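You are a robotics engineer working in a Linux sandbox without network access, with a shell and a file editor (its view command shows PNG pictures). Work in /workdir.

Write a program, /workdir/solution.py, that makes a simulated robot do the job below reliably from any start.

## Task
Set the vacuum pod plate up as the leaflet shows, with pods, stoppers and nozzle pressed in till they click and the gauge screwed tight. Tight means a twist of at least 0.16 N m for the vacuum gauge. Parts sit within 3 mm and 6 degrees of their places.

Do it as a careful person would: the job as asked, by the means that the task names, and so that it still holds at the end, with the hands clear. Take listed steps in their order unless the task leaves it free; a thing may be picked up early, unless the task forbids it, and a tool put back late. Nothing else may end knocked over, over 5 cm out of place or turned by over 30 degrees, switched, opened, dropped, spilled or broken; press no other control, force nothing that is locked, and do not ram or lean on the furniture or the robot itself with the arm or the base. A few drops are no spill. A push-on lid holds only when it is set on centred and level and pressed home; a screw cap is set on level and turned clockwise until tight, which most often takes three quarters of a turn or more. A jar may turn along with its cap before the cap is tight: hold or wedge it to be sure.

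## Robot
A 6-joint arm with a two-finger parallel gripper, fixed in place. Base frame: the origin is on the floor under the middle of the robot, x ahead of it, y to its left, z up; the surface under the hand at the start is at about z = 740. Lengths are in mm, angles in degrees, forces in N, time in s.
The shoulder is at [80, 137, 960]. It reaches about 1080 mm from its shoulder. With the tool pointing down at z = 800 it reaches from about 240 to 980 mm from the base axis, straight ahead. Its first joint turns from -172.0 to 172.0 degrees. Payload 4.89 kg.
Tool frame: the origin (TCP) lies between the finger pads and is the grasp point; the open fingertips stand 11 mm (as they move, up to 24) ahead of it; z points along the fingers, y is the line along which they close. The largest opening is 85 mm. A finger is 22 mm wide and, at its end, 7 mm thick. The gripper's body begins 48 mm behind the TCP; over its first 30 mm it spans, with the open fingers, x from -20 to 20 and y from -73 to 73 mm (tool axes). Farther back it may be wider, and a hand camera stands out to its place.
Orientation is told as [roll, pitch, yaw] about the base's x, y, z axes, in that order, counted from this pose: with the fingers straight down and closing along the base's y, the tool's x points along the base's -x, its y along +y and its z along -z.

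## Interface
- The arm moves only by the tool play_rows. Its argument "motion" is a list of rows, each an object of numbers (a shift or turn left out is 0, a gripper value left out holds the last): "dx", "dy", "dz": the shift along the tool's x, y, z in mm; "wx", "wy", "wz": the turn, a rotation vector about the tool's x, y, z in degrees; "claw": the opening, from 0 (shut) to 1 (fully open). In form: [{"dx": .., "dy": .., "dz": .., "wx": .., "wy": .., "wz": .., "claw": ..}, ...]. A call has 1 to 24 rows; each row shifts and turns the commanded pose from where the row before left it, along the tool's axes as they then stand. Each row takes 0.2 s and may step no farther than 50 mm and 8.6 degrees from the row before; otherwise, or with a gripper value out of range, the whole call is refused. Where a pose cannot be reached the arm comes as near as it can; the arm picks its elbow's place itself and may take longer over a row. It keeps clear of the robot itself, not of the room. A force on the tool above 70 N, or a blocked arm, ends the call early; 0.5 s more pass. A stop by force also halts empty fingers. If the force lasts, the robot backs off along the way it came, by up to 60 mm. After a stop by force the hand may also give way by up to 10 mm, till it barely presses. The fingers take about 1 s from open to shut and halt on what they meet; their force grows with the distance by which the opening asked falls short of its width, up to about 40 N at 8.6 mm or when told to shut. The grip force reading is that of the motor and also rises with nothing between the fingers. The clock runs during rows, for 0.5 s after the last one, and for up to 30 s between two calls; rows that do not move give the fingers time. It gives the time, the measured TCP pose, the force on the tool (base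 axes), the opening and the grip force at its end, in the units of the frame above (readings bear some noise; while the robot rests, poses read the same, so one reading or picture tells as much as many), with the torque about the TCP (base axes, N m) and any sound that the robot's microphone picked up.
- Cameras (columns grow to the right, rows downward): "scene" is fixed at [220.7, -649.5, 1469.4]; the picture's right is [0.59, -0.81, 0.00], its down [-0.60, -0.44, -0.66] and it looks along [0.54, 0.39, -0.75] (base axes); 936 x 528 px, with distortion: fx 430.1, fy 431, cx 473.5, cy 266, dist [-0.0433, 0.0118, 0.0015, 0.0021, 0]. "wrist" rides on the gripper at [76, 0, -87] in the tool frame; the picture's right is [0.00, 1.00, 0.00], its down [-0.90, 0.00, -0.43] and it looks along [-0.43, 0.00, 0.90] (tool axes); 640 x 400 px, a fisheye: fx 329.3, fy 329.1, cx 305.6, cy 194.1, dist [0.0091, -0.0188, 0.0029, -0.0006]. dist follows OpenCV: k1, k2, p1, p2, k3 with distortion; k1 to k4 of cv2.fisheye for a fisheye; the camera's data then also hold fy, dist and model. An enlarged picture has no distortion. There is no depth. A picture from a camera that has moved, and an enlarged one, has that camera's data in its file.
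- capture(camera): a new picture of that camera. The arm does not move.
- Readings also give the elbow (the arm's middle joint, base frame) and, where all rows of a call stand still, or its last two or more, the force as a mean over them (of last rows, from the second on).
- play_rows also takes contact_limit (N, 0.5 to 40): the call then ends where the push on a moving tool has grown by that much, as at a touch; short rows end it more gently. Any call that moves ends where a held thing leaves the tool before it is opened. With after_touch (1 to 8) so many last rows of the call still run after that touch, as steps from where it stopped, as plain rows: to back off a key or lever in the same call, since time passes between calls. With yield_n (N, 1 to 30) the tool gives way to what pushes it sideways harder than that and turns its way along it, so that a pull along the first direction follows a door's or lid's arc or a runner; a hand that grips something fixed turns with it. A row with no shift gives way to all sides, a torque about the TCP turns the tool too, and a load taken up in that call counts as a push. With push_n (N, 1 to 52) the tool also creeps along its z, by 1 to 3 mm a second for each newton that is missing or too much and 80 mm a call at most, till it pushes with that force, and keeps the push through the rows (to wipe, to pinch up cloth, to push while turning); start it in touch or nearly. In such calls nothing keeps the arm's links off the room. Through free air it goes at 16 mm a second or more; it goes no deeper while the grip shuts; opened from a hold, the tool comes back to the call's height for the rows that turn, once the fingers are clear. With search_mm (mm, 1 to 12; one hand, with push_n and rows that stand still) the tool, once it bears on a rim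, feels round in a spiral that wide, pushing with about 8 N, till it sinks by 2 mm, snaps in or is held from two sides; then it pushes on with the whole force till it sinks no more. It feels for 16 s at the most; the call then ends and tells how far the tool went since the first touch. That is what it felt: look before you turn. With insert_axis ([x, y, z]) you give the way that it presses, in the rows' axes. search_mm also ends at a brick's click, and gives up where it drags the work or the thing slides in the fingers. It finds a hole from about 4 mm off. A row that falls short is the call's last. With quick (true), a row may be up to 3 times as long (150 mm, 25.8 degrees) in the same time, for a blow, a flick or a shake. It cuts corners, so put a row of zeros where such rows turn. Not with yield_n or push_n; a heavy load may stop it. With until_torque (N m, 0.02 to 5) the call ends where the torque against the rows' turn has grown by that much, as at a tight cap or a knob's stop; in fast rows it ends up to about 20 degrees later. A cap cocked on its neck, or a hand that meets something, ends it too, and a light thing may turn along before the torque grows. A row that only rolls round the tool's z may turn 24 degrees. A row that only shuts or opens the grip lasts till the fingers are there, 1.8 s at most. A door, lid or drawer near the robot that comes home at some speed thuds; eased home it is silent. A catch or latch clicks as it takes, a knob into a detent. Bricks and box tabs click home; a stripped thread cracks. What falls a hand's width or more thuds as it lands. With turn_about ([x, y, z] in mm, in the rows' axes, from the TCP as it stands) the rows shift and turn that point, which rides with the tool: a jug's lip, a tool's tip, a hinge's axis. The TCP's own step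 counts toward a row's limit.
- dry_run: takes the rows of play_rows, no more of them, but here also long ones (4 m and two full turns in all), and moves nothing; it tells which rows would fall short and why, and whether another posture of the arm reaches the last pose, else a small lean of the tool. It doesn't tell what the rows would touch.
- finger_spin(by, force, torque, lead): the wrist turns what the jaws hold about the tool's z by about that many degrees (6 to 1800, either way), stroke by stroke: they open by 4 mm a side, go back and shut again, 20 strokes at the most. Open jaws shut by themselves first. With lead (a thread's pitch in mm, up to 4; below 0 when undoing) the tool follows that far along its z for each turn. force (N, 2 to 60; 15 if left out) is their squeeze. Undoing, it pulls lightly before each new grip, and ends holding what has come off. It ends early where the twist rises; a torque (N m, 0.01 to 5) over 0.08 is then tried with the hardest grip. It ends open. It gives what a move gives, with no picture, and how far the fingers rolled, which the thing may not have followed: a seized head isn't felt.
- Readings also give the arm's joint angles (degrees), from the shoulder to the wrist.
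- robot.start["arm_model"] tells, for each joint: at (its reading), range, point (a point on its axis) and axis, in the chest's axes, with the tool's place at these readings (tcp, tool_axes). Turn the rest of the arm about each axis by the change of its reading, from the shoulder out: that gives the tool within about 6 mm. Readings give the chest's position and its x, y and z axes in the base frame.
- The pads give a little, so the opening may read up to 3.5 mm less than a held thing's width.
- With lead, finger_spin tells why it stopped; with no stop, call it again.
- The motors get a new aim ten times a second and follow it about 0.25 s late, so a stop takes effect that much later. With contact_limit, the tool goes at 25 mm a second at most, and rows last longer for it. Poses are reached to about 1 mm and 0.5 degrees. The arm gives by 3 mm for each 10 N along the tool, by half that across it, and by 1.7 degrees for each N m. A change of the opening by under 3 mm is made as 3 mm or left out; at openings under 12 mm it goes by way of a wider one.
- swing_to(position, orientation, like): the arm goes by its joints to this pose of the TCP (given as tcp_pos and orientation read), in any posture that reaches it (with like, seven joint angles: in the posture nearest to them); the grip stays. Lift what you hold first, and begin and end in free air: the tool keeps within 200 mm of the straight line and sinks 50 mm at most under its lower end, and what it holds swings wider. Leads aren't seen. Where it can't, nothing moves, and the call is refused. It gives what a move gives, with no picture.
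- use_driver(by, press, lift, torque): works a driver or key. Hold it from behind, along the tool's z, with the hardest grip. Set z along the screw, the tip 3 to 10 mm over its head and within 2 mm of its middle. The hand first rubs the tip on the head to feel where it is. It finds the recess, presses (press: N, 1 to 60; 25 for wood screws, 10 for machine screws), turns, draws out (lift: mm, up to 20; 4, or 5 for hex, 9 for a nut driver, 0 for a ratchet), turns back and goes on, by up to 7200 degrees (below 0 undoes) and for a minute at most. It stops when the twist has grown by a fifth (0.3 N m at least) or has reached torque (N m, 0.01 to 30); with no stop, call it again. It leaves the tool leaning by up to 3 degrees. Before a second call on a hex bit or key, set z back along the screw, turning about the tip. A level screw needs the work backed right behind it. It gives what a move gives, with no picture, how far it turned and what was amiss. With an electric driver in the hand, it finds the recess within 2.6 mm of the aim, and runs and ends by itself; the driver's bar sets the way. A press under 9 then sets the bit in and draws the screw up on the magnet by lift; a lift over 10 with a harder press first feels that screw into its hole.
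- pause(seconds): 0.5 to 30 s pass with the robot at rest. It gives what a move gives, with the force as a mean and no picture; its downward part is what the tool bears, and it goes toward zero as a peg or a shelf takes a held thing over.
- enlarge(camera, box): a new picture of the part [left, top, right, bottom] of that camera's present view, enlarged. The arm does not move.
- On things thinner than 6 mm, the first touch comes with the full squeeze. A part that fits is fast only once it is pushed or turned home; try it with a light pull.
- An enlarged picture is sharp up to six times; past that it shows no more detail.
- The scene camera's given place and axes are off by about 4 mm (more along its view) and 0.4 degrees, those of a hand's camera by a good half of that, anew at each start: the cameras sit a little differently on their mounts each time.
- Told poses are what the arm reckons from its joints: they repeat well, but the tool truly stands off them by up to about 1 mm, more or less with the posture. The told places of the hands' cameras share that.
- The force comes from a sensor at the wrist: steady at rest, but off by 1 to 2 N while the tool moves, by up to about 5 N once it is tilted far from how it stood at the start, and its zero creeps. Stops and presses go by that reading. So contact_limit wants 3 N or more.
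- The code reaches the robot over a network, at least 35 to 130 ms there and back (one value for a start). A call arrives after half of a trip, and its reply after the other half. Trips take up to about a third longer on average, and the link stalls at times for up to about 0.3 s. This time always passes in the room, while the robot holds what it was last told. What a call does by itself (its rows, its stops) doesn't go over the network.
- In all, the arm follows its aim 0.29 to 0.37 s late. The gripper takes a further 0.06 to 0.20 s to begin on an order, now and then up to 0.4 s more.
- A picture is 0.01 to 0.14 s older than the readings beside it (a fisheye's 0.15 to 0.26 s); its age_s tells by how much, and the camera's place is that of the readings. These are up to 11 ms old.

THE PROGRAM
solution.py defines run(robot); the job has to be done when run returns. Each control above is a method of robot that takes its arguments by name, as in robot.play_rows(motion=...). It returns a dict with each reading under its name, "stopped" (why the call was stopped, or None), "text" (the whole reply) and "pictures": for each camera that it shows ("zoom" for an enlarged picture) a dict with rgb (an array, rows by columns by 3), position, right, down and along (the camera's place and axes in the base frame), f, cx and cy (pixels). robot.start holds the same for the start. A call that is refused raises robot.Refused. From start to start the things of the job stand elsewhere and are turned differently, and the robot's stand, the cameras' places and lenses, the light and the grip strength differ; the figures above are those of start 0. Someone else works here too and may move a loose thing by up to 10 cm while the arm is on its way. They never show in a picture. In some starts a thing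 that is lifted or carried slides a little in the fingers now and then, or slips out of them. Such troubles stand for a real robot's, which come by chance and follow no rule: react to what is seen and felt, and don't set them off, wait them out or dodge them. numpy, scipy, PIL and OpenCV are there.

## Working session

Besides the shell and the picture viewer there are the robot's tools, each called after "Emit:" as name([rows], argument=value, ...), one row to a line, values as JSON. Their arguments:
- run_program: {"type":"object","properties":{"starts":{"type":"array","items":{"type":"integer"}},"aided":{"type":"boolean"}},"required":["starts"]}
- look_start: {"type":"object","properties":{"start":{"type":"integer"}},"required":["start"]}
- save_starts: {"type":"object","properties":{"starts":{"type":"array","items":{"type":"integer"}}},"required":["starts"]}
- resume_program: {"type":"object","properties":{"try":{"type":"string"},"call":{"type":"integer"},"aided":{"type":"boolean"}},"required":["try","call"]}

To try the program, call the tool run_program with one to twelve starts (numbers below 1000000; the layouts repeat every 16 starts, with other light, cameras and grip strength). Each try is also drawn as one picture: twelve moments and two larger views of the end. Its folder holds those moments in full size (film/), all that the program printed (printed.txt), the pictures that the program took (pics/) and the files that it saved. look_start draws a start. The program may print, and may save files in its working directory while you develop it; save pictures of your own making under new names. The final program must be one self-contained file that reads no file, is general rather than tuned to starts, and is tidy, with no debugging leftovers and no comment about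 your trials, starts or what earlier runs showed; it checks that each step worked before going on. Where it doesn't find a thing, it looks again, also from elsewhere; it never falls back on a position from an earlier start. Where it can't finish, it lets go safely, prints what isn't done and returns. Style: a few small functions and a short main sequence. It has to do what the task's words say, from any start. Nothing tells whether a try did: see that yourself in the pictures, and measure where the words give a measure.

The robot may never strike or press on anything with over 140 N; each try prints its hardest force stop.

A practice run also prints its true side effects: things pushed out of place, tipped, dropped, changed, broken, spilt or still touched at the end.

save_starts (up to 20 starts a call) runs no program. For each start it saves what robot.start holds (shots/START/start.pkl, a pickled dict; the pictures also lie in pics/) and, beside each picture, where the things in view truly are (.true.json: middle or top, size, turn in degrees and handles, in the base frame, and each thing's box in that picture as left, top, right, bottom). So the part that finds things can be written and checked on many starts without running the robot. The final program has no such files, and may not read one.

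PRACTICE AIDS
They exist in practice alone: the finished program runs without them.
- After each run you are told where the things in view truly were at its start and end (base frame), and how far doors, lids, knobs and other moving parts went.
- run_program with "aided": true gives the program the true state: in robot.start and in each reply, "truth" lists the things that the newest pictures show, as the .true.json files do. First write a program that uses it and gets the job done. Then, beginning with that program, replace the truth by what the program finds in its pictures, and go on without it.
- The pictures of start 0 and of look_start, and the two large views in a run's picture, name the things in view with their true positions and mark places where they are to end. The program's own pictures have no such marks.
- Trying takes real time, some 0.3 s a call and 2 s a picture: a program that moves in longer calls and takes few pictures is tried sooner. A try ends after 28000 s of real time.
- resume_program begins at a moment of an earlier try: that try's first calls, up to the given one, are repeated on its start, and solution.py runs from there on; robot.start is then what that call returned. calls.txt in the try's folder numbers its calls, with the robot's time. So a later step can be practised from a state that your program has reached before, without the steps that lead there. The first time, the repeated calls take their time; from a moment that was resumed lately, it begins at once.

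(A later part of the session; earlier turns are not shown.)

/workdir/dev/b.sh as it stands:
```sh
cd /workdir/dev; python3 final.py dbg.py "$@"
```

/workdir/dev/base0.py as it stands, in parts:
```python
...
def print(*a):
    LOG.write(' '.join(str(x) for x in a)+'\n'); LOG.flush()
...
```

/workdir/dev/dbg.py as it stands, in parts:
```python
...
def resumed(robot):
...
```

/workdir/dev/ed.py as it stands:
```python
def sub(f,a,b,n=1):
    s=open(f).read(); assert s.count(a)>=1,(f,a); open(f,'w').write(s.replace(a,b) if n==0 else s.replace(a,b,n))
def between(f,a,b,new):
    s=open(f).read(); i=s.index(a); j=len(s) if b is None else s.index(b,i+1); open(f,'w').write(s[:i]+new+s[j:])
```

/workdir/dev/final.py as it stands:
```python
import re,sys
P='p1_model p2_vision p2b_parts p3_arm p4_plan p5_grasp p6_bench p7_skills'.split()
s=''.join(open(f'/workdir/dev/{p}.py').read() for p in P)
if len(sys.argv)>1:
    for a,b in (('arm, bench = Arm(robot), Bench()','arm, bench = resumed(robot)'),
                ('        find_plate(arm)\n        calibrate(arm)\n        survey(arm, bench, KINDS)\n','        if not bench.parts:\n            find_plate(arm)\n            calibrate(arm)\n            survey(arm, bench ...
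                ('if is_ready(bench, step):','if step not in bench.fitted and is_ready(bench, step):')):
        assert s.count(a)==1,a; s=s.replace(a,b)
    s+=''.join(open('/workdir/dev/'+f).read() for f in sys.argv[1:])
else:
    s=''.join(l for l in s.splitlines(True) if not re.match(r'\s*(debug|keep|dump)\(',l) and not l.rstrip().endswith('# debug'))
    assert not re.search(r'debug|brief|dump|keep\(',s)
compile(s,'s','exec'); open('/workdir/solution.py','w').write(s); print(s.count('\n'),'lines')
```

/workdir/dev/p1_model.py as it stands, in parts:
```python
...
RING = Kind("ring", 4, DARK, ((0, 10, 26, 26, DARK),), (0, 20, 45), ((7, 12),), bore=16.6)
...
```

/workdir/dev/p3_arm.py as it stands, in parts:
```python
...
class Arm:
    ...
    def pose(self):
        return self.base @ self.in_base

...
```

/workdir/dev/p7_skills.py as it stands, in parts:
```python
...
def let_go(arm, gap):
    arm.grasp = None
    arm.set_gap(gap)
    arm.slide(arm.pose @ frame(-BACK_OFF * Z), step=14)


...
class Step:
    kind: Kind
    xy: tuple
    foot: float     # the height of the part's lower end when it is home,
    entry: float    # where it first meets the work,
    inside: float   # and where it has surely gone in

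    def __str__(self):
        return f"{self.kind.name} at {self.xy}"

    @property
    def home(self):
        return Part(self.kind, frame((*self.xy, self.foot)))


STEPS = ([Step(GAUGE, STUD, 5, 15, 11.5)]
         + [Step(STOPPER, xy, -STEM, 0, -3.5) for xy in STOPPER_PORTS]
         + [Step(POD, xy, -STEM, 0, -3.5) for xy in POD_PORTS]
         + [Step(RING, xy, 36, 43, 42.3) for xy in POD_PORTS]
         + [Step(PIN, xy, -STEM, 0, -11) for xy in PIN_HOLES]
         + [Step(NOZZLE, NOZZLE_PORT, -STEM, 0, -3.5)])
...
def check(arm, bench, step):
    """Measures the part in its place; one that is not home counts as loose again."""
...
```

Emit:
run_program(starts=[56,58,59,60,61,62,63,70,73])

```text
start 56: the program ran to its end; ended at 1120 s after 587 calls; force stops 0; side effects: none; picture: runs/024_start56/film.png
truly, at the start (base frame, mm): seal ring middle [462.0, -349.0, 753.0], turned 30.0 degrees; seal ring middle [461.0, -469.0, 753.0], turned -81.0 degrees; seal ring middle [590.0, -400.0, 754.0], turned -90.0 degrees; seal ring middle [664.0, -469.0, 754.0], turned -124.0 degrees; stop pin middle [565.0, 200.0, 788.0], turned -90.0 degrees; stop pin middle [565.0, 140.0, 788.0], turned -90.0 degrees; stop pin middle [565.0, 80.0, 788.0], turned -90.0 degrees; vacuum pod middle [673.0, 276.0, 764.0], turned -5.0 degrees; vacuum pod middle [498.0, 207.0, 777.0], turned -129.0 degrees; vacuum pod middle [478.0, 57.0, 777.0], turned -151.0 degrees; vacuum pod middle [725.0, 100.0, 781.0], turned -90.0 degrees; port stopper middle [774.0, -474.0, 755.0], turned -39.0 degrees; port stopper middle [577.0, -554.0, 764.0], turned 105.0 degrees; hose nozzle middle [578.0, -505.0, 761.0], turned 40.0 degrees; vacuum gauge middle [440.0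, -225.0, 760.0], turned -116.0 degrees; pod parts board middle [615.0, -160.0, 753.0], turned -90.0 degrees
truly, at the end (base frame, mm): seal ring middle [560.0, -65.0, 819.0], turned 81.0 degrees; seal ring middle [559.0, -145.0, 819.0], turned -16.0 degrees; seal ring middle [645.0, -65.0, 819.0], turned -58.0 degrees; seal ring middle [645.0, -145.0, 819.0], turned -69.0 degrees; stop pin middle [602.0, -17.0, 799.0], turned -122.0 degrees; stop pin middle [710.0, -145.0, 799.0], turned -120.0 degrees; stop pin middle [710.0, -65.0, 799.0], turned -149.0 degrees; vacuum pod middle [560.0, -145.0, 793.0], turned -48.0 degrees; vacuum pod middle [560.0, -65.0, 793.0], turned -158.0 degrees; vacuum pod middle [645.0, -145.0, 793.0], turned -130.0 degrees; vacuum pod middle [645.0, -65.0, 793.0], turned -112.0 degrees; port stopper middle [645.0, -225.0, 779.0], turned -25.0 degrees; port stopper middle [560.0, -225.0, 779.0], turned 120.0 degrees; hose nozzle middle [680.0, -288.0, 791.0], turned -170.0 degrees; vacuum gauge middle [557.0, -288.0, 798.0], turned -71.0 degrees; pod plate middle [620.0, -160.0, 770.0], turned -90.0 degrees
pin at (-143, -18): the arm stopped on its way (stopped in row 6: the held thing left the tool; the commanded pose is now the measured one)
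All parts are fitted and checked.

start 58: the program ran to its end; ended at 1007 s after 513 calls; force stops 0; side effects: none; picture: runs/024_start58/film.png
truly, at the start (base frame, mm): seal ring middle [705.0, -464.0, 753.0], turned 123.0 degrees; seal ring middle [573.0, -449.0, 753.0], turned -139.0 degrees; seal ring middle [559.0, -172.0, 752.0], turned 55.0 degrees; seal ring middle [633.0, -268.0, 754.0], turned 92.0 degrees; stop pin middle [665.0, 300.0, 788.0], turned -90.0 degrees; stop pin middle [665.0, 240.0, 788.0], turned -90.0 degrees; stop pin middle [665.0, 180.0, 788.0], turned -90.0 degrees; vacuum pod middle [740.0, 290.0, 781.0], turned -90.0 degrees; vacuum pod middle [898.0, 335.0, 764.0], turned -91.0 degrees; vacuum pod middle [577.0, 291.0, 777.0], turned -63.0 degrees; vacuum pod middle [825.0, 200.0, 781.0], turned -90.0 degrees; port stopper middle [662.0, -328.0, 764.0], turned 80.0 degrees; port stopper middle [889.0, -369.0, 753.0], turned 119.0 degrees; hose nozzle middle [925.0, -449.0, 752.0], turned 150.0 degrees; vacuum gauge middle [759.0, -297.0, 765.0], turned -67.0 degrees; pod plate middle [720.0, -60.0, 770.0], turned -90.0 degrees
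truly, at the end (base frame, mm): seal ring middle [660.0, -45.0, 819.0], turned 174.0 degrees; seal ring middle [660.0, 35.0, 819.0], turned -80.0 degrees; seal ring middle [745.0, -45.0, 819.0], turned 75.0 degrees; seal ring middle [745.0, 35.0, 819.0], turned 103.0 degrees; stop pin middle [702.0, 83.0, 799.0], turned -180.0 degrees; stop pin middle [810.0, -45.0, 799.0], turned -95.0 degrees; stop pin middle [810.0, 35.0, 799.0], turned -66.0 degrees; vacuum pod middle [745.0, -45.0, 793.0], turned -120.0 degrees; vacuum pod middle [660.0, -45.0, 793.0], turned -131.0 degrees; vacuum pod middle [660.0, 35.0, 793.0], turned -73.0 degrees; vacuum pod middle [745.0, 35.0, 793.0], turned -102.0 degrees; port stopper middle [745.0, -125.0, 779.0], turned 98.0 degrees; port stopper middle [660.0, -125.0, 779.0], turned -1.0 degrees; hose nozzle middle [780.0, -188.0, 791.0], turned 150.0 degrees; vacuum gauge middle [658.0, -188.0, 798.0], turned -17.0 degrees; pod plate middle [720.0, -60.0, 770.0], turned -90.0 degrees
All parts are fitted and checked.

start 59: the program ran to its end; ended at 1114 s after 574 calls; force stops 0; side effects: none; picture: runs/024_start59/film.png
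truly, at the start (base frame, mm): seal ring middle [462.0, -184.0, 753.0], turned 157.0 degrees; seal ring middle [476.0, -308.0, 754.0], turned -95.0 degrees; seal ring middle [590.0, -250.0, 754.0], turned -90.0 degrees; seal ring middle [567.0, -374.0, 754.0], turned 163.0 degrees; stop pin middle [565.0, 350.0, 788.0], turned -90.0 degrees; stop pin middle [565.0, 290.0, 788.0], turned -90.0 degrees; stop pin middle [565.0, 230.0, 788.0], turned -90.0 degrees; vacuum pod middle [629.0, 482.0, 768.0], turned -59.0 degrees; vacuum pod middle [796.0, 251.0, 764.0], turned -89.0 degrees; vacuum pod middle [479.0, 376.0, 777.0], turned 65.0 degrees; vacuum pod middle [472.0, 274.0, 777.0], turned -102.0 degrees; port stopper middle [683.0, -239.0, 764.0], turned -117.0 degrees; port stopper middle [711.0, -442.0, 752.0], turned 180.0 degrees; hose nozzle middle [685.0, -361.0, 761.0], turned -89.0 degrees; vacuum gauge middle [483.0, -405.0, 765.0], turned 4.0 degrees; pod plate middle [620.0, -10.0, 770.0], turned -90.0 degrees
truly, at the end (base frame, mm): seal ring middle [645.0, 6.0, 819.0], turned -158.0 degrees; seal ring middle [560.0, 86.0, 819.0], turned -68.0 degrees; seal ring middle [644.0, 85.0, 819.0], turned -63.0 degrees; seal ring middle [560.0, 5.0, 819.0], turned 162.0 degrees; stop pin middle [602.0, 134.0, 799.0], turned -53.0 degrees; stop pin middle [709.0, 6.0, 799.0], turned -110.0 degrees; stop pin middle [710.0, 86.0, 799.0], turned -160.0 degrees; vacuum pod middle [560.0, 6.0, 793.0], turned 91.0 degrees; vacuum pod middle [560.0, 86.0, 793.0], turned -131.0 degrees; vacuum pod middle [645.0, 6.0, 793.0], turned 27.0 degrees; vacuum pod middle [645.0, 86.0, 793.0], turned -125.0 degrees; port stopper middle [645.0, -74.0, 779.0], turned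 -104.0 degrees; port stopper middle [560.0, -74.0, 779.0], turned 129.0 degrees; hose nozzle middle [680.0, -137.0, 791.0], turned 125.0 degrees; vacuum gauge middle [558.0, -137.0, 798.0], turned 47.0 degrees; pod plate middle [620.0, -9.0, 770.0], turned -90.0 degrees
All parts are fitted and checked.

start 60: the program ran to its end; ended at 1081 s after 536 calls; force stops 0; side effects: none; picture: runs/024_start60/film.png
truly, at the start (base frame, mm): seal ring middle [500.0, -185.0, 754.0], turned 12.0 degrees; seal ring middle [489.0, -346.0, 754.0], turned -105.0 degrees; seal ring middle [590.0, -200.0, 754.0], turned -90.0 degrees; seal ring middle [590.0, -285.0, 754.0], turned -90.0 degrees; stop pin middle [565.0, 400.0, 788.0], turned -90.0 degrees; stop pin middle [565.0, 340.0, 788.0], turned -90.0 degrees; stop pin middle [565.0, 280.0, 788.0], turned -90.0 degrees; vacuum pod middle [479.0, 333.0, 777.0], turned 180.0 degrees; vacuum pod middle [791.0, 463.0, 764.0], turned 85.0 degrees; vacuum pod middle [663.0, 583.0, 764.0], turned 29.0 degrees; vacuum pod middle [798.0, 311.0, 764.0], turned -75.0 degrees; port stopper middle [774.0, -254.0, 755.0], turned -124.0 degrees; port stopper middle [493.0, -274.0, 764.0], turned 39.0 degrees; hose nozzle middle [668.0, -207.0, 761.0], turned -135.0 degrees; vacuum gauge middle [658.0, -325.0, 765.0], turned 89.0 degrees; pod parts board middle [615.0, 40.0, 753.0], turned -90.0 degrees
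truly, at the end (base frame, mm): seal ring middle [644.0, 55.0, 819.0], turned 41.0 degrees; seal ring middle [560.0, 55.0, 819.0], turned -67.0 degrees; seal ring middle [645.0, 135.0, 819.0], turned -62.0 degrees; seal ring middle [560.0, 135.0, 819.0], turned -55.0 degrees; stop pin middle [602.0, 183.0, 799.0], turned -120.0 degrees; stop pin middle [709.0, 55.0, 799.0], turned -124.0 degrees; stop pin middle [710.0, 135.0, 799.0], turned -116.0 degrees; vacuum pod middle [645.0, 135.0, 793.0], turned 156.0 degrees; vacuum pod middle [560.0, 135.0, 793.0], turned 5.0 degrees; vacuum pod middle [559.0, 55.0, 793.0], turned 56.0 degrees; vacuum pod middle [644.0, 55.0, 793.0], turned -72.0 degrees; port stopper middle [644.0, -25.0, 779.0], turned -112.0 degrees; port stopper middle [559.0, -25.0, 779.0], turned 70.0 degrees; hose nozzle middle [679.0, -88.0, 791.0], turned 131.0 degrees; vacuum gauge middle [557.0, -88.0, 798.0], turned 77.0 degrees; pod plate middle [619.0, 40.0, 770.0], turned -90.0 degrees
pod at (-95, 25): the pod could not be lifted (stopped in row 3: the held thing left the tool; the commanded pose is now the measured one)
All parts are fitted and checked.

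start 61: the program ran to its end; ended at 975 s after 512 calls; force stops 0; side effects: none; picture: runs/024_start61/film.png
truly, at the start (base frame, mm): seal ring middle [506.0, -263.0, 752.0], turned 104.0 degrees; seal ring middle [563.0, -543.0, 754.0], turned -119.0 degrees; seal ring middle [640.0, -400.0, 754.0], turned -90.0 degrees; seal ring middle [547.0, -381.0, 754.0], turned 94.0 degrees; stop pin middle [615.0, 200.0, 788.0], turned -90.0 degrees; stop pin middle [615.0, 140.0, 788.0], turned -90.0 degrees; stop pin middle [615.0, 80.0, 788.0], turned -90.0 degrees; vacuum pod middle [487.0, 149.0, 764.0], turned 125.0 degrees; vacuum pod middle [775.0, 190.0, 781.0], turned -90.0 degrees; vacuum pod middle [690.0, 100.0, 781.0], turned -90.0 degrees; vacuum pod middle [848.0, 102.0, 764.0], turned -74.0 degrees; port stopper middle [725.0, -518.0, 761.0], turned 88.0 degrees; port stopper middle [660.0, -554.0, 764.0], turned -42.0 degrees; hose nozzle middle [909.0, -466.0, 752.0], turned -6.0 degrees; vacuum gauge middle [715.0, -415.0, 765.0], turned 77.0 degrees; pod plate middle [670.0, -160.0, 770.0], turned -90.0 degrees
truly, at the end (base frame, mm): seal ring middle [695.0, -65.0, 819.0], turned 167.0 degrees; seal ring middle [610.0, -145.0, 819.0], turned -98.0 degrees; seal ring middle [696.0, -145.0, 819.0], turned -70.0 degrees; seal ring middle [610.0, -65.0, 819.0], turned 107.0 degrees; stop pin middle [652.0, -17.0, 799.0], turned -110.0 degrees; stop pin middle [760.0, -144.0, 799.0], turned -116.0 degrees; stop pin middle [760.0, -64.0, 799.0], turned -121.0 degrees; vacuum pod middle [610.0, -65.0, 793.0], turned 84.0 degrees; vacuum pod middle [695.0, -145.0, 793.0], turned -113.0 degrees; vacuum pod middle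 [695.0, -65.0, 793.0], turned -100.0 degrees; vacuum pod middle [610.0, -145.0, 793.0], turned -67.0 degrees; port stopper middle [610.0, -225.0, 779.0], turned 116.0 degrees; port stopper middle [695.0, -225.0, 779.0], turned -25.0 degrees; hose nozzle middle [730.0, -288.0, 791.0], turned -9.0 degrees; vacuum gauge middle [608.0, -288.0, 798.0], turned 62.0 degrees; pod plate middle [670.0, -160.0, 770.0], turned -90.0 degrees
All parts are fitted and checked.

start 62: the program ran to its end; ended at 983 s after 498 calls; force stops 0; side effects: none; picture: runs/024_start62/film.png
truly, at the start (base frame, mm): seal ring middle [512.0, -507.0, 751.0], turned -173.0 degrees; seal ring middle [521.0, -400.0, 754.0], turned -56.0 degrees; seal ring middle [640.0, -350.0, 754.0], turned -90.0 degrees; seal ring middle [697.0, -489.0, 754.0], turned -25.0 degrees; stop pin middle [615.0, 250.0, 788.0], turned -90.0 degrees; stop pin middle [615.0, 190.0, 788.0], turned -90.0 degrees; stop pin middle [615.0, 130.0, 788.0], turned -90.0 degrees; vacuum pod middle [551.0, 231.0, 777.0], turned -13.0 degrees; vacuum pod middle [778.0, 389.0, 768.0], turned 80.0 degrees; vacuum pod middle [527.0, 141.0, 777.0], turned -143.0 degrees; vacuum pod middle [775.0, 150.0, 781.0], turned -90.0 degrees; port stopper middle [894.0, -352.0, 752.0], turned 96.0 degrees; port stopper middle [775.0, -410.0, 768.0], turned -90.0 degrees; hose nozzle middle [597.0, -489.0, 761.0], turned 90.0 degrees; vacuum gauge middle [710.0, -395.0, 765.0], turned -90.0 degrees; pod plate middle [670.0, -110.0, 770.0], turned -90.0 degrees
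truly, at the end (base frame, mm): seal ring middle [610.0, -95.0, 819.0], turned -131.0 degrees; seal ring middle [695.0, -96.0, 819.0], turned -24.0 degrees; seal ring middle [695.0, -15.0, 819.0], turned -54.0 degrees; seal ring middle [610.0, -15.0, 819.0], turned 37.0 degrees; stop pin middle [652.0, 33.0, 799.0], turned -161.0 degrees; stop pin middle [760.0, -96.0, 799.0], turned -90.0 degrees; stop pin middle [760.0, -16.0, 799.0], turned -35.0 degrees; vacuum pod middle [610.0, -15.0, 793.0], turned -38.0 degrees; vacuum pod middle [610.0, -95.0, 793.0], turned 5.0 degrees; vacuum pod middle [695.0, -95.0, 793.0], turned -141.0 degrees; vacuum pod middle [695.0, -15.0, 793.0], turned -100.0 degrees; port stopper middle [610.0, -175.0, 779.0], turned -164.0 degrees; port stopper middle [695.0, -175.0, 779.0], turned -79.0 degrees; hose nozzle middle [730.0, -239.0, 791.0], turned -127.0 degrees; vacuum gauge middle [608.0, -238.0, 798.0], turned -33.0 degrees; pod plate middle [670.0, -110.0, 770.0], turned -90.0 degrees
All parts are fitted and checked.

start 63: the program ran to its end; ended at 1125 s after 565 calls; force stops 0; side effects: none; picture: runs/024_start63/film.png
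truly, at the start (base frame, mm): seal ring middle [541.0, -359.0, 754.0], turned 52.0 degrees; seal ring middle [550.0, -460.0, 754.0], turned 86.0 degrees; seal ring middle [640.0, -350.0, 754.0], turned -90.0 degrees; seal ring middle [619.0, -503.0, 754.0], turned -172.0 degrees; stop pin middle [615.0, 250.0, 788.0], turned -90.0 degrees; stop pin middle [615.0, 190.0, 788.0], turned -90.0 degrees; stop pin middle [615.0, 130.0, 788.0], turned -90.0 degrees; vacuum pod middle [690.0, 240.0, 781.0], turned -90.0 degrees; vacuum pod middle [789.0, 381.0, 768.0], turned -106.0 degrees; vacuum pod middle [690.0, 150.0, 781.0], turned -90.0 degrees; vacuum pod middle [555.0, 128.0, 777.0], turned 15.0 degrees; port stopper middle [522.0, -212.0, 764.0], turned 69.0 degrees; port stopper middle [693.0, -380.0, 764.0], turned 172.0 degrees; hose nozzle middle [920.0, -396.0, 752.0], turned 1.0 degrees; vacuum gauge middle [711.0, -499.0, 765.0], turned -76.0 degrees
truly, at the end (base frame, mm): seal ring middle [694.0, -95.0, 819.0], turned 77.0 degrees; seal ring middle [609.0, -15.0, 819.0], turned 133.0 degrees; seal ring middle [695.0, -15.0, 819.0], turned -73.0 degrees; seal ring middle [610.0, -95.0, 819.0], turned -135.0 degrees; stop pin middle [652.0, 33.0, 799.0], turned -160.0 degrees; stop pin middle [760.0, -95.0, 799.0], turned -91.0 degrees; stop pin middle [760.0, -15.0, 799.0], turned -80.0 degrees; vacuum pod middle [610.0, -15.0, 793.0], turned -112.0 degrees; vacuum pod middle [610.0, -95.0, 793.0], turned 90.0 degrees; vacuum pod middle [695.0, -15.0, 793.0], turned -110.0 degrees; vacuum pod middle [695.0, -95.0, 793.0], turned -5.0 degrees; port stopper middle [695.0, -175.0, 779.0], turned 84.0 degrees; port stopper middle [610.0, -175.0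, 779.0], turned -173.0 degrees; hose nozzle middle [730.0, -238.0, 791.0], turned -7.0 degrees; vacuum gauge middle [608.0, -238.0, 798.0], turned -60.0 degrees; pod plate middle [670.0, -110.0, 770.0], turned -90.0 degrees
pod at (-95, -60): the pod could not be lifted (stopped in row 3: the held thing left the tool; the commanded pose is now the measured one)
pod at (-15, -60): the arm stopped on its way (stopped in row 10: the held thing left the tool; the commanded pose is now the measured one)
pod at (-15, -60): the arm stopped on its way (stopped in row 5: the held thing left the tool; the commanded pose is now the measured one)
All parts are fitted and checked.

start 70: the program ran to its end; ended at 1089 s after 557 calls; force stops 0; side effects: none; picture: runs/024_start70/film.png
truly, at the start (base frame, mm): seal ring middle [576.0, -286.0, 754.0], turned 149.0 degrees; seal ring middle [564.0, -408.0, 751.0], turned -73.0 degrees; seal ring middle [690.0, -250.0, 754.0], turned -90.0 degrees; seal ring middle [676.0, -379.0, 754.0], turned 21.0 degrees; stop pin middle [665.0, 350.0, 788.0], turned -90.0 degrees; stop pin middle [665.0, 290.0, 788.0], turned -90.0 degrees; stop pin middle [665.0, 230.0, 788.0], turned -90.0 degrees; vacuum pod middle [588.0, 332.0, 777.0], turned 68.0 degrees; vacuum pod middle [743.0, 473.0, 768.0], turned 151.0 degrees; vacuum pod middle [740.0, 250.0, 781.0], turned -90.0 degrees; vacuum pod middle [577.0, 248.0, 777.0], turned -8.0 degrees; port stopper middle [750.0, -367.0, 764.0], turned 125.0 degrees; port stopper middle [829.0, -494.0, 752.0], turned 3.0 degrees; hose nozzle middle [948.0, -259.0, 752.0], turned -3.0 degrees; vacuum gauge middle [760.0, -295.0, 765.0], turned -90.0 degrees
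truly, at the end (base frame, mm): seal ring middle [745.0, 5.0, 819.0], turned 162.0 degrees; seal ring middle [660.0, 4.0, 819.0], turned -23.0 degrees; seal ring middle [745.0, 85.0, 819.0], turned -63.0 degrees; seal ring middle [660.0, 85.0, 819.0], turned 73.0 degrees; stop pin middle [702.0, 133.0, 799.0], turned -62.0 degrees; stop pin middle [810.0, 4.0, 799.0], turned -110.0 degrees; stop pin middle [810.0, 85.0, 799.0], turned -169.0 degrees; vacuum pod middle [660.0, 85.0, 793.0], turned 69.0 degrees; vacuum pod middle [660.0, 5.0, 793.0], turned -95.0 degrees; vacuum pod middle [745.0, 85.0, 793.0], turned -108.0 degrees; vacuum pod middle [745.0, 5.0, 793.0], turned -29.0 degrees; port stopper middle [745.0, -75.0, 779.0], turned 149.0 degrees; port stopper middle [660.0, -75.0, 779.0], turned -18.0 degrees; hose nozzle middle [781.0, -139.0, 792.0], turned 66.0 degrees; vacuum gauge middle [658.0, -138.0, 798.0], turned -78.0 degrees; pod plate middle [720.0, -10.0, 770.0], turned -90.0 degrees
pod at (-15, -60): the pod has moved
nozzle at (128, 60): the arm stopped on its way (stopped in row 5: the held thing left the tool; the commanded pose is now the measured one)
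All parts are fitted and checked.

start 73: the program ran to its end; ended at 1372 s after 714 calls; force stops 0; side effects: none; picture: runs/024_start73/film.png
truly, at the start (base frame, mm): seal ring middle [546.0, -312.0, 754.0], turned -11.0 degrees; seal ring middle [497.0, -395.0, 754.0], turned -163.0 degrees; seal ring middle [463.0, -19.0, 754.0], turned 163.0 degrees; seal ring middle [621.0, -390.0, 754.0], turned -26.0 degrees; stop pin middle [565.0, 300.0, 788.0], turned -90.0 degrees; stop pin middle [565.0, 240.0, 788.0], turned -90.0 degrees; stop pin middle [565.0, 180.0, 788.0], turned -90.0 degrees; vacuum pod middle [640.0, 290.0, 781.0], turned -90.0 degrees; vacuum pod middle [744.0, 435.0, 768.0], turned 48.0 degrees; vacuum pod middle [640.0, 200.0, 781.0], turned -90.0 degrees; vacuum pod middle [514.0, 268.0, 777.0], turned -10.0 degrees; port stopper middle [647.0, -459.0, 764.0], turned 120.0 degrees; port stopper middle [605.0, -284.0, 764.0], turned -4.0 degrees; hose nozzle middle [841.0, -323.0, 752.0], turned 7.0 degrees; vacuum gauge middle [432.0, -159.0, 763.0], turned 91.0 degrees; pod plate middle [620.0, -60.0, 770.0], turned -90.0 degrees
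truly, at the end (base frame, mm): seal ring middle [645.0, -45.0, 819.0], turned 12.0 degrees; seal ring middle [560.0, -45.0, 819.0], turned -132.0 degrees; seal ring middle [645.0, 35.0, 819.0], turned -164.0 degrees; seal ring middle [560.0, 35.0, 819.0], turned 8.0 degrees; stop pin middle [710.0, -45.0, 799.0], turned -126.0 degrees; stop pin middle [601.0, 84.0, 799.0], turned -95.0 degrees; stop pin middle [710.0, 35.0, 799.0], turned -118.0 degrees; vacuum pod middle [645.0, -45.0, 793.0], turned -120.0 degrees; vacuum pod middle [560.0, -45.0, 793.0], turned 31.0 degrees; vacuum pod middle [645.0, 35.0, 793.0], turned -110.0 degrees; vacuum pod middle [560.0, 35.0, 793.0], turned -35.0 degrees; port stopper middle [560.0, -125.0, 779.0], turned 147.0 degrees; port stopper middle [645.0, -125.0, 779.0], turned 15.0 degrees; hose nozzle middle [680.0, -188.0, 791.0], turned -101.0 degrees; vacuum gauge middle [558.0, -188.0, 798.0], turned 152.0 degrees; pod plate middle [620.0, -60.0, 770.0], turned -90.0 degrees
pod at (-15, -60): the fingers did not get hold of the pod
ring at (-95, 25): the ring does not go into its place
ring at (-95, 25): the ring could not be lifted (stopped in row 3: the held thing left the tool; the commanded pose is now the measured one)
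pin at (-15, 90): the arm stopped on its way (stopped in row 7: the held thing left the tool; the commanded pose is now the measured one)
All parts are fitted and checked.
```

```bash
cd /workdir/runs; for d in 024_*; do echo -n "$d: "; awk '/STEP/{r=($3=="ring")} r&&/lowered/{printf "%s ", $3}' $d/log.txt; echo; done; grep -n "" 024_start73/log.txt | sed -n '/STEP ring (-95, 25) 0/,/STEP ring (-15, 25) 0/p' | grep -v observed | cut -c1-230; ls 024_start73/k* | sed -n 28,48p
```

```text
024_start56: 38.4 38.9 39.6 39.2 
024_start58: 37.9 38.9 37.2 41.2 
024_start59: 42.4 41.2 41.1 39.5 39.5 
024_start60: 37.4 37.9 38.2 37.7 
024_start61: 39.8 39.7 39.1 39.9 
024_start62: 39.4 39.2 39.1 37.3 
024_start63: 39.0 39.2 39.1 39.9 
024_start70: 39.3 39.6 39.2 37.3 
024_start73: 42.4 42.5 42.7 38.6 39.5 39.3 38.8 
163: 731.9 STEP ring (-95, 25) 0
164: 731.9   call 340
167: 745.2 pick ring(-41,-157,-25 t18 a-92 m0.71 v2) slant 10 12 cost 11.9 tool [ 0.01  0.15 -0.99] y [-1.    0.04  0.  ]
168: 746.1   check 0.81 [-0.23 -0.06 -0.08] 3.3 0.95
169: 751.4   grip 0.3 11.5 39.5 [0.3, -0.1, 0.0]
170: 753.9   in hand 0.81 1 edge 0.9 0.9 [-0.55  0.21 -0.58] [-2.07 -2.85 -0.37] gap 11.5
171: 756.0   in hand 0.9 1 edge 0.9 0.9 [-0.07  0.02  0.09] [-0.21 -0.2  -0.04] gap 11.5
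172: 759.1   set down [ -79.24 -229.73  -32.81] 0 dz -0.8 stopped in row 6: the force on the tool  [0.2, 0.3, 0.6]
175: 767.3 RIVAL ring(-82,-226,-31 t18 a-58 m0.49 v2) ring(-79,-229,-33 t2 a0 m0.73 v2)
176: 771.3 pick ring(-79,-229,-33 t2 a0 m0.73 v2) slant 0 12 cost 7.1 tool [-0.   -0.03 -1.  ] y [-1.   -0.04  0.  ]
177: 772.2   check 0.8 [-0.02  0.05 -0.14] 2.7 0.94
178: 777.7   grip 0.0 11.9 39.7 [0.2, 0.1, 0.1]
179: 783.0   holes [0.14 0.16 0.  ] [ 0.2 -0. ]w0.19 [0.  0.1]w0.52 [0.2 0.2]w5.00
180: 783.0   in hand 0.87 1 edge 0.92 0.92 [ 0.15  0.06 -3.12] [ 0.98 -1.68  0.  ] gap 11.9
181: 788.0   lowered 42.4 [-0.27 -0.19  6.43] [0.5, -0.4, 0.3] stopped in row 5: the force on the tool 
182: 790.6   holes [ 0.14 -0.18  0.  ] [ 0.1 -0.4]w0.19 [ 0.  -0.2]w0.52 [ 0.2 -0.2]w5.00
183: 790.6   in hand 0.88 1 edge 0.9 0.9 [ 0.08  0.07 -0.21] [0.07 0.02 0.  ] gap 11.9
184: 795.6   lowered 42.5 [ 0.11 -0.4   6.52] [0.7, 0.2, 1.2] stopped in row 5: the force on the tool 
185: 798.0   holes [-0.03  0.16  0.  ] [0. 0.]w0.19 [-0.2  0. ]w0.52 [-0.   0.2]w5.00
186: 798.0   in hand 0.88 1 edge 0.91 0.91 [-0. -0.  0.] [-0.01  0.01 -0.  ] gap 11.9
187: 803.2   lowered 42.7 [0.25 0.35 6.63] [1.5, 0.2, 1.2] stopped in row 6: the force on the tool 
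188: 804.3 SETBACK Setback('the ring does not go into its place')
189: 804.3 STEP ring (-95, 25) 1
190: 806.0 recover pull_clear 11.9 39.5
191: 808.8 recover set_down 11.9 39.6
192: 808.8   in hand 0.89 1 edge 0.92 0.92 [-0.01  0.01 -0.01] [-0.08 -0.04 -0.  ] gap 11.9
193: 811.8   in hand 0.92 1 edge 0.91 0.91 [-0.05 -0.02  0.05] [ 0.03 -0.17 -0.  ] gap 11.9
194: 815.2   set down [ -79.93 -229.02  -24.61] 20 dz -1.3 stopped in row 6: the force on the tool  [0.4, 0.9, 1.2]
195: 817.8   call 400
199: 831.9 RIVAL ring(-85,-226,-20 t41 a75 m0.44 v2) ring(-82,-232,-34 t2 a0 m0.74 v2)
200: 836.6 pick ring(-82,-232,-34 t2 a0 m0.74 v2) slant 0 12 cost 8.5 tool [-0.01 -0.03 -1.  ] y [-1.    0.03  0.01]
201: 837.5   check 0.82 [0.16 0.36 0.03] 2.7 0.95
202: 843.0   grip 0.2 12.2 40.2 [0.2, 0.3, -0.2]
203: 844.7 SETBACK Setback('the ring could not be lifted (stopped in row 3: the held thing left the tool; the commanded pose is now the measured one)')
204: 844.7 STEP ring (-95, 25) 2
207: 866.7 leaning? ring(-84,-227,-35 t22 a115 m0.60 v2)
209: 871.4 leaning? ring(-82,-231,-34 t1 a-0 m0.75 v2)
210: 871.4   call 424
214: 888.5 pick ring(-82,-231,-33 t1 a0 m0.76 v2) slant 0 12 cost 7.0 tool [ 0.01 -0.01 -1.  ] y [-0.93 -0.36 -0.01]
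215: 889.4   check 0.84 [-0.1   0.07 -0.12] 2.4 0.94
216: 894.7   grip 0.1 12.2 39.3 [0.7, 0.5, 0.4]
217: 900.2   holes [ 0.25 -0.56  0.  ] [ 0.4 -0.6]w0.52 [ 0.4 -0.6]w0.19 [ 0.3 -0.6]w0.52 [ 0.2 -0.6]w5.00
218: 900.2   in hand 0.88 1 edge 0.89 0.89 [-0.51  0.52  0.62] [-1.27 -2.05 -0.  ] gap 12.2
219: 905.3   lowered 38.6 [0.08 0.11 2.47] [0.9, 0.4, 1.2] stopped in row 6: the force on the tool 
220: 912.4   checked ring 0.78 [0.07 0.14 0.03] 1.2
221: 912.4 STEP ring (-15, 25) 0
024_start73/k028_pick_566.jpg
024_start73/k029_held_575.jpg
024_start73/k030_held_579.jpg
024_start73/k031_pick_596.jpg
024_start73/k032_pick_638.jpg
024_start73/k033_held_646.jpg
024_start73/k034_held_652.jpg
024_start73/k035_pick_671.jpg
024_start73/k036_held_680.jpg
024_start73/k037_held_684.jpg
024_start73/k038_pick_704.jpg
024_start73/k039_held_715.jpg
024_start73/k040_check_731.jpg
024_start73/k041_pick_746.jpg
024_start73/k042_held_753.jpg
024_start73/k043_held_756.jpg
024_start73/k044_pick_772.jpg
024_start73/k045_held_783.jpg
024_start73/k046_held_790.jpg
024_start73/k047_held_798.jpg
024_start73/k048_held_808.jpg
```

```bash
cd /workdir/dev; grep -E " (788\.[01]|795\.[56]|803\.[12]) s" ../runs/024_start73/calls.txt; grep -E "lowered|call" ../runs/024_start59/log.txt | grep -B1 "lowered 42.4"; cat > r.py <<'E'
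RESUME=("024_start73", 340)
def run(robot):
    arm, bench = resumed(robot)
    step = STEPS[7]
    print(step, arm.gap, arm.pose[:3,3])
    let_go(arm, 25)
    bench.fitted[step] = step.home
    check(arm, bench, step)
    print("ok")
E
./b.sh r.py
```

```text
375 788.0 s play_rows
382 795.6 s play_rows
389 803.2 s play_rows
 696.8   call 321
 730.3   lowered 42.4 [0.35 0.22 6.42] [0.1, -1.9, 1.4] stopped in row 5: the force on the tool 
1768 lines
```

Emit:
resume_program(try="024_start73", call=389)

```text
start 73: the program ran to its end; ended at 812 s after 7 calls; force stops 0; side effects: none; picture: runs/025_start73/film.png
truly, at the start (base frame, mm): seal ring middle [546.0, -312.0, 754.0], turned -11.0 degrees; seal ring middle [497.0, -395.0, 754.0], turned -163.0 degrees; seal ring middle [463.0, -19.0, 754.0], turned 163.0 degrees; seal ring middle [621.0, -390.0, 754.0], turned -26.0 degrees; stop pin middle [565.0, 300.0, 788.0], turned -90.0 degrees; stop pin middle [565.0, 240.0, 788.0], turned -90.0 degrees; stop pin middle [565.0, 180.0, 788.0], turned -90.0 degrees; vacuum pod middle [640.0, 290.0, 781.0], turned -90.0 degrees; vacuum pod middle [744.0, 435.0, 768.0], turned 48.0 degrees; vacuum pod middle [640.0, 200.0, 781.0], turned -90.0 degrees; vacuum pod middle [514.0, 268.0, 777.0], turned -10.0 degrees; port stopper middle [647.0, -459.0, 764.0], turned 120.0 degrees; port stopper middle [605.0, -284.0, 764.0], turned -4.0 degrees; hose nozzle middle [841.0, -323.0, 752.0], turned 7.0 degrees; vacuum gauge middle [432.0, -159.0, 763.0], turned 91.0 degrees; pod plate middle [620.0, -60.0, 770.0], turned -90.0 degrees
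truly, at the end (base frame, mm): seal ring middle [546.0, -312.0, 754.0], turned -11.0 degrees; seal ring middle [497.0, -395.0, 754.0], turned -163.0 degrees; seal ring middle [645.0, 35.0, 819.0], turned 176.0 degrees; seal ring middle [621.0, -390.0, 754.0], turned -26.0 degrees; stop pin middle [565.0, 300.0, 788.0], turned -90.0 degrees; stop pin middle [565.0, 240.0, 788.0], turned -90.0 degrees; stop pin middle [565.0, 180.0, 788.0], turned -90.0 degrees; vacuum pod middle [645.0, -45.0, 793.0], turned -120.0 degrees; vacuum pod middle [560.0, -45.0, 793.0], turned 31.0 degrees; vacuum pod middle [645.0, 35.0, 793.0], turned -110.0 degrees; vacuum pod middle [560.0, 35.0, 793.0], turned -35.0 degrees; port stopper middle [560.0, -125.0, 779.0], turned 147.0 degrees; port stopper middle [645.0, -125.0, 779.0], turned 15.0 degrees; hose nozzle middle [841.0, -323.0, 752.0], turned 7.0 degrees; vacuum gauge middle [558.0, -188.0, 798.0], turned 152.0 degrees; pod parts board middle [615.0, -60.0, 753.0], turned -90.0 degrees
ring at (-95, 25) 11.9 [-113.55   22.78   68.27]
ok
```

Emit:
resume_program(try="024_start73", call=375)

```text
start 73: the program ran to its end; ended at 797 s after 7 calls; force stops 0; side effects: none; picture: runs/026_start73/film.png
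truly, at the start (base frame, mm): seal ring middle [546.0, -312.0, 754.0], turned -11.0 degrees; seal ring middle [497.0, -395.0, 754.0], turned -163.0 degrees; seal ring middle [463.0, -19.0, 754.0], turned 163.0 degrees; seal ring middle [621.0, -390.0, 754.0], turned -26.0 degrees; stop pin middle [565.0, 300.0, 788.0], turned -90.0 degrees; stop pin middle [565.0, 240.0, 788.0], turned -90.0 degrees; stop pin middle [565.0, 180.0, 788.0], turned -90.0 degrees; vacuum pod middle [640.0, 290.0, 781.0], turned -90.0 degrees; vacuum pod middle [744.0, 435.0, 768.0], turned 48.0 degrees; vacuum pod middle [640.0, 200.0, 781.0], turned -90.0 degrees; vacuum pod middle [514.0, 268.0, 777.0], turned -10.0 degrees; port stopper middle [647.0, -459.0, 764.0], turned 120.0 degrees; port stopper middle [605.0, -284.0, 764.0], turned -4.0 degrees; hose nozzle middle [841.0, -323.0, 752.0], turned 7.0 degrees; vacuum gauge middle [432.0, -159.0, 763.0], turned 91.0 degrees; pod plate middle [620.0, -60.0, 770.0], turned -90.0 degrees
truly, at the end (base frame, mm): seal ring middle [546.0, -312.0, 754.0], turned -11.0 degrees; seal ring middle [497.0, -395.0, 754.0], turned -163.0 degrees; seal ring middle [645.0, 35.0, 819.0], turned 175.0 degrees; seal ring middle [621.0, -390.0, 754.0], turned -26.0 degrees; stop pin middle [565.0, 300.0, 788.0], turned -90.0 degrees; stop pin middle [565.0, 240.0, 788.0], turned -90.0 degrees; stop pin middle [565.0, 180.0, 788.0], turned -90.0 degrees; vacuum pod middle [645.0, -45.0, 793.0], turned -120.0 degrees; vacuum pod middle [560.0, -45.0, 793.0], turned 31.0 degrees; vacuum pod middle [645.0, 35.0, 793.0], turned -110.0 degrees; vacuum pod middle [560.0, 35.0, 793.0], turned -35.0 degrees; port stopper middle [560.0, -125.0,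 779.0], turned 147.0 degrees; port stopper middle [645.0, -125.0, 779.0], turned 15.0 degrees; hose nozzle middle [841.0, -323.0, 752.0], turned 7.0 degrees; vacuum gauge middle [558.0, -188.0, 798.0], turned 152.0 degrees; pod parts board middle [615.0, -60.0, 753.0], turned -90.0 degrees
ring at (-95, 25) 11.9 [-114.25   22.28   68.37]
ok
```

```bash
cd /workdir/runs; awk '$1>696 && $1<790' 024_start59/log.txt | cut -c1-200; grep -E " 730\.[2-4] s" 024_start59/calls.txt
```

```text
 696.8   checked pod 0.82 [ 0.15  0.18 -0.04] 0.2
 696.8 STEP ring (-95, 25) 0
 696.8   call 321
 699.5 observed ring(364,-53,-24 t1 a-0 m0.73 v2) ring(240,-30,-24 t0 a-0 m0.77 v2)
 706.6 observed ring(240,-30,-24 t1 a-0 m0.86 v2) ring(174,-159,-25 t19 a-89 m0.75 v2) ring(364,-53,-24 t1 a-0 m0.77 v2)
 713.1 pick ring(240,-30,-24 t1 a-0 m0.86 v2) slant 0 12 cost 5.3 tool [ 0.01  0.   -1.  ] y [0.8  0.6  0.01]
 714.0   check 0.85 [ 0.44 -0.26 -0.21] 1.4 0.98
 719.6   grip 0.6 12.0 36.9 [-0.1, -0.6, 1.0]
 725.3   holes [0.32 0.32 0.  ] [0.4 0.2]w0.52 [0.2 0.2]w0.19 [0.3 0.1]w0.52 [0.3 0.4]w5.00
 725.3   in hand 0.78 1 edge 0.89 0.89 [-0.64 -0.07  0.79] [ 1.19 -0.55  0.  ] gap 12.0
 730.3   lowered 42.4 [0.35 0.22 6.42] [0.1, -1.9, 1.4] stopped in row 5: the force on the tool 
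 733.0   holes [-0.2  -0.26  0.  ] [-0.2 -0.3]w0.52 [-0.4 -0.4]w0.19 [-0.3 -0.5]w0.52 [-0.2 -0.2]w5.00
 733.0   in hand 0.76 1 edge 0.89 0.89 [ 0.04  0.03 -0.02] [ 0.08 -0.09 -0.  ] gap 12.0
 738.0   lowered 41.2 [0.9  0.37 5.12] [-0.6, -1.7, -0.7] stopped in row 5: the force on the tool 
 745.2   checked ring 0.75 [ 0.32 -0.02  0.39] 0.1
 745.2 STEP ring (-15, 25) 0
 745.2   call 351
 747.8 observed ring(174,-159,-26 t18 a-90 m0.78 v2) ring(298,-144,-24 t1 a0 m0.79 v2)
 751.3 observed ring(298,-144,-23 t0 a-0 m0.87 v2) ring(175,-159,-26 t18 a-88 m0.78 v2)
 756.9 pick ring(175,-159,-26 t18 a-88 m0.78 v2) slant 0 12 cost 9.7 tool [-0.01  0.31 -0.95] y [ 1.    0.04 -0.  ]
 757.9   check 0.84 [ 0.06 -0.08  0.37] 0.7 0.95
 763.7   grip -0.1 12.0 36.7 [-1.3, -0.6, 1.0]
 769.2   holes [-0.05 -0.28 -0.  ] [-0.3 -0.2]w0.19 [-0.  -0.3]w0.52 [-0.  -0.3]w5.00
 769.2   in hand 0.83 1 edge 0.9 0.9 [-1.92  0.1  -0.74] [ 0.18 -1.66  0.  ] gap 12.0
 774.4   lowered 41.1 [0.5  0.27 5.15] [-0.2, -0.6, 0.3] stopped in row 6: the force on the tool 
 781.4   checked ring 0.77 [-0.21  0.65  0.52] 1.4
 781.4 STEP ring (-95, -60) 0
 781.4   call 374
 784.3 observed ring(364,-52,-24 t1 a-0 m0.77 v2) ring(298,-144,-25 t1 a0 m0.83 v2)
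 788.5 observed ring(298,-144,-24 t0 a0 m0.83 v2) ring(365,-53,-24 t1 a-0 m0.77 v2)
338 730.3 s play_rows
```

```bash
cd /workdir/dev; sed -i 's/RESUME=("024_start73", 340)/RESUME=("024_start59", 321)/' r.py; cat r.py; ./b.sh r.py; grep -n "Step(RING" p7_skills.py; ls ../runs | tail -4
```

```text
RESUME=("024_start59", 321)
def run(robot):
    arm, bench = resumed(robot)
    step = STEPS[7]
    print(step, arm.gap, arm.pose[:3,3])
    let_go(arm, 25)
    bench.fitted[step] = step.home
    check(arm, bench, step)
    print("ok")
1768 lines
162:         + [Step(RING, xy, 36, 43, 42.3) for xy in POD_PORTS]
024_start70
024_start73
025_start73
026_start73
```

Emit:
resume_program(try="024_start59", call=338)

```text
start 59: the program ran to its end; ended at 738 s after 7 calls; force stops 0; side effects: none; picture: runs/027_start59/film.png
truly, at the start (base frame, mm): seal ring middle [462.0, -184.0, 753.0], turned 157.0 degrees; seal ring middle [476.0, -308.0, 754.0], turned -95.0 degrees; seal ring middle [590.0, -250.0, 754.0], turned -90.0 degrees; seal ring middle [567.0, -374.0, 754.0], turned 163.0 degrees; stop pin middle [565.0, 350.0, 788.0], turned -90.0 degrees; stop pin middle [565.0, 290.0, 788.0], turned -90.0 degrees; stop pin middle [565.0, 230.0, 788.0], turned -90.0 degrees; vacuum pod middle [629.0, 482.0, 768.0], turned -59.0 degrees; vacuum pod middle [796.0, 251.0, 764.0], turned -89.0 degrees; vacuum pod middle [479.0, 376.0, 777.0], turned 65.0 degrees; vacuum pod middle [472.0, 274.0, 777.0], turned -102.0 degrees; port stopper middle [683.0, -239.0, 764.0], turned -117.0 degrees; port stopper middle [711.0, -442.0, 752.0], turned 180.0 degrees; hose nozzle middle [685.0, -361.0, 761.0], turned -89.0 degrees; vacuum gauge middle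 [483.0, -405.0, 765.0], turned 4.0 degrees; pod plate middle [620.0, -10.0, 770.0], turned -90.0 degrees
truly, at the end (base frame, mm): seal ring middle [461.0, -184.0, 753.0], turned 157.0 degrees; seal ring middle [476.0, -308.0, 754.0], turned -95.0 degrees; seal ring middle [645.0, 86.0, 819.0], turned -65.0 degrees; seal ring middle [567.0, -374.0, 754.0], turned 163.0 degrees; stop pin middle [565.0, 350.0, 788.0], turned -90.0 degrees; stop pin middle [565.0, 290.0, 788.0], turned -90.0 degrees; stop pin middle [565.0, 230.0, 788.0], turned -90.0 degrees; vacuum pod middle [560.0, 6.0, 793.0], turned 91.0 degrees; vacuum pod middle [560.0, 86.0, 793.0], turned -131.0 degrees; vacuum pod middle [645.0, 6.0, 793.0], turned 27.0 degrees; vacuum pod middle [645.0, 86.0, 793.0], turned -125.0 degrees; port stopper middle [645.0, -74.0, 779.0], turned -104.0 degrees; port stopper middle [560.0, -74.0, 779.0], turned 129.0 degrees; hose nozzle middle [679.0, -361.0, 761.0], turned -177.0 degrees; vacuum gauge middle [558.0, -137.0, 798.0], turned 47.0 degrees; pod plate middle [620.0, -9.0, 770.0], turned -90.0 degrees
ring at (-95, 25) 12.0 [-88.25  43.48  72.16]
ok
```

```bash
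cd /workdir/dev; python3 - <<'E'
from ed import *
sub('p7_skills.py','Step(RING, xy, 36, 43, 42.3)','Step(RING, xy, 36, 43, 43.5)')
sub('p7_skills.py','# and where it has surely gone in','# and below which it has found its way in')
E
python3 final.py; sed -n 150,260p p7_skills.py
```

```text
1667 lines

    def __str__(self):
        return f"{self.kind.name} at {self.xy}"

    @property
    def home(self):
        return Part(self.kind, frame((*self.xy, self.foot)))


STEPS = ([Step(GAUGE, STUD, 5, 15, 11.5)]
         + [Step(STOPPER, xy, -STEM, 0, -3.5) for xy in STOPPER_PORTS]
         + [Step(POD, xy, -STEM, 0, -3.5) for xy in POD_PORTS]
         + [Step(RING, xy, 36, 43, 43.5) for xy in POD_PORTS]
         + [Step(PIN, xy, -STEM, 0, -11) for xy in PIN_HOLES]
         + [Step(NOZZLE, NOZZLE_PORT, -STEM, 0, -3.5)])
HOVER = 65


def foot_height(arm):
    return in_hand(arm).pose[2, 3]


def follow_plate(arm, bench, place):
    """Corrects the plate's frame by the holes in view, most of all those near the place, and by a pod that is in it."""
    view, in_front = arm.photograph(place, 120), bench.parts + [in_hand(arm)]
    offsets, weights = [np.zeros(3)], [0.1]
    for hole, pixel in zip(*hole_pixels(view, 8)):
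        if not any(view.covers(part, hole) for part in in_front):
            offsets.append(view.onto(pixel, frame()) - hole)
            weights.append(np.exp(-(norm(hole - place) / 80) ** 2))
    for done, home in bench.fitted.items():
        if done.kind is POD and norm(done.xy - place[:2]) < 1:
            pod = fit(home, [view], (3, 2, 1, 1), (3, 0.05))
            top = view.pixels(carry(pod.pose, POD.length * Z)[0])
            offsets.append(view.onto(top, frame((done.foot + POD.length) * Z)) - place)
            weights.append(5 * (pod.match > 0.5))
    arm.base = shifted(arm.base, -np.average(offsets, 0, weights))
    debug("  holes", np.average(offsets, 0, weights), *[f"{o[:2].round(1)}w{w:.2f}" for o, w in zip(offsets[1:], weights[1:])])


def line_up(arm, bench, step):
    """Brings the held part over its place, upright; returns the tool's pose for it when it is home."""
    homes, costs = homing_options(arm, arm.grasp, step.home, bench.parts)
    lift = (step.entry - step.foot + HOVER) * Z
    home = homes[travel(arm, shifted(homes @ inv(arm.grasp.held.pose), lift), costs, bench.parts)]
    follow_plate(arm, bench, np.array([*step.xy, 0]))
    sight_held(arm)
    if arm.grasp.slant > UPRIGHT:
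        raise Setback(f"the {step.kind.name} has turned in the fingers")
    return home @ inv(arm.grasp.held.pose)


def lower(arm, step, tool):
    """Lowers the part into its place till it meets resistance."""
    arm.heard = ""
    if not arm.slide(shifted(tool, (step.entry - step.foot + 5) * Z), step=15, rest=1):
        raise Setback(f"the {step.kind.name} did not get to its place")
    arm.slide(shifted(tool, (step.entry - step.foot + 4) * Z), rest=1)
    arm.slide(shifted(tool, -1.5 * Z), step=2.5, contact_limit=7)
    debug("  lowered", foot_height(arm).round(1), (arm.pose - tool)[:3, 3], arm.reading["contact_force"], str(arm.reading["stopped"])[:40])


def feel_in(arm):
    down = arm.pose[:3, :3].T @ -Z
    before = arm.pose  # debug
    arm.play([STILL] * 3, push_n=12, search_mm=4, insert_axis=down.tolist())
    debug("  felt", foot_height(arm).round(1), (arm.pose - before)[:3, 3], arm.reading["stopped"], arm.heard)


def push_home(arm, way):
    """Pushes down over that way, harder each time, till there is a click; tells whether there was."""
    down, start = arm.pose[:3, :3].T @ -Z, arm.pose[2, 3]
    for depth in (min(way, 3) + 8, *[3] * 8):
        if "snap" in arm.heard or start - arm.pose[2, 3] > way + 6 or arm.reading["contact_force"][2] > 36:
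            break
        arm.play([as_row(frame(down * depth / 4))] * 4 + [STILL] * 2)
        debug("  push", (start - arm.pose[2, 3]).round(1), arm.reading["contact_force"], arm.heard)
    arm.play([as_row(frame(-down * max(arm.reading["contact_force"][2], 0) / STIFFNESS / 2))] * 2)
    return "snap" in arm.heard


def press_on_top(arm, step):
    """Presses a part that stands in its port with the shut fingertips."""
    top = step.foot + step.kind.length
    tool = from_axes(*arm.pose[:3, :3].T, (*step.xy, top + fingertip(0)))
    arm.slide(shifted(tool, 25 * Z), gap=0, rest=5)
    arm.slide(shifted(tool, -2 * Z), step=3, contact_limit=5)
    clicked = push_home(arm, arm.pose[2, 3] - tool[2, 3])
    arm.slide(shifted(tool, BACK_OFF * Z))
    return clicked


def screw_on(arm):
    for _ in range(4):
        arm.spin(by=720, force=30, torque=0.25, lead=1.5)
        debug("  spun", arm.reading["stopped"], arm.reading.get("fingers rolled"), foot_height(arm).round(1))
        if "torque asked" in str(arm.reading["stopped"]):
            return True
    return False


def make_fast(arm, step):
    """Screws on or presses in the part, where it calls for that; tells whether it is fast."""
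    if step.kind is GAUGE:
        return screw_on(arm)
    if step.kind in (RING, PIN) or push_home(arm, foot_height(arm) - step.foot):
        return True
    sight_held(arm)
    return False
```

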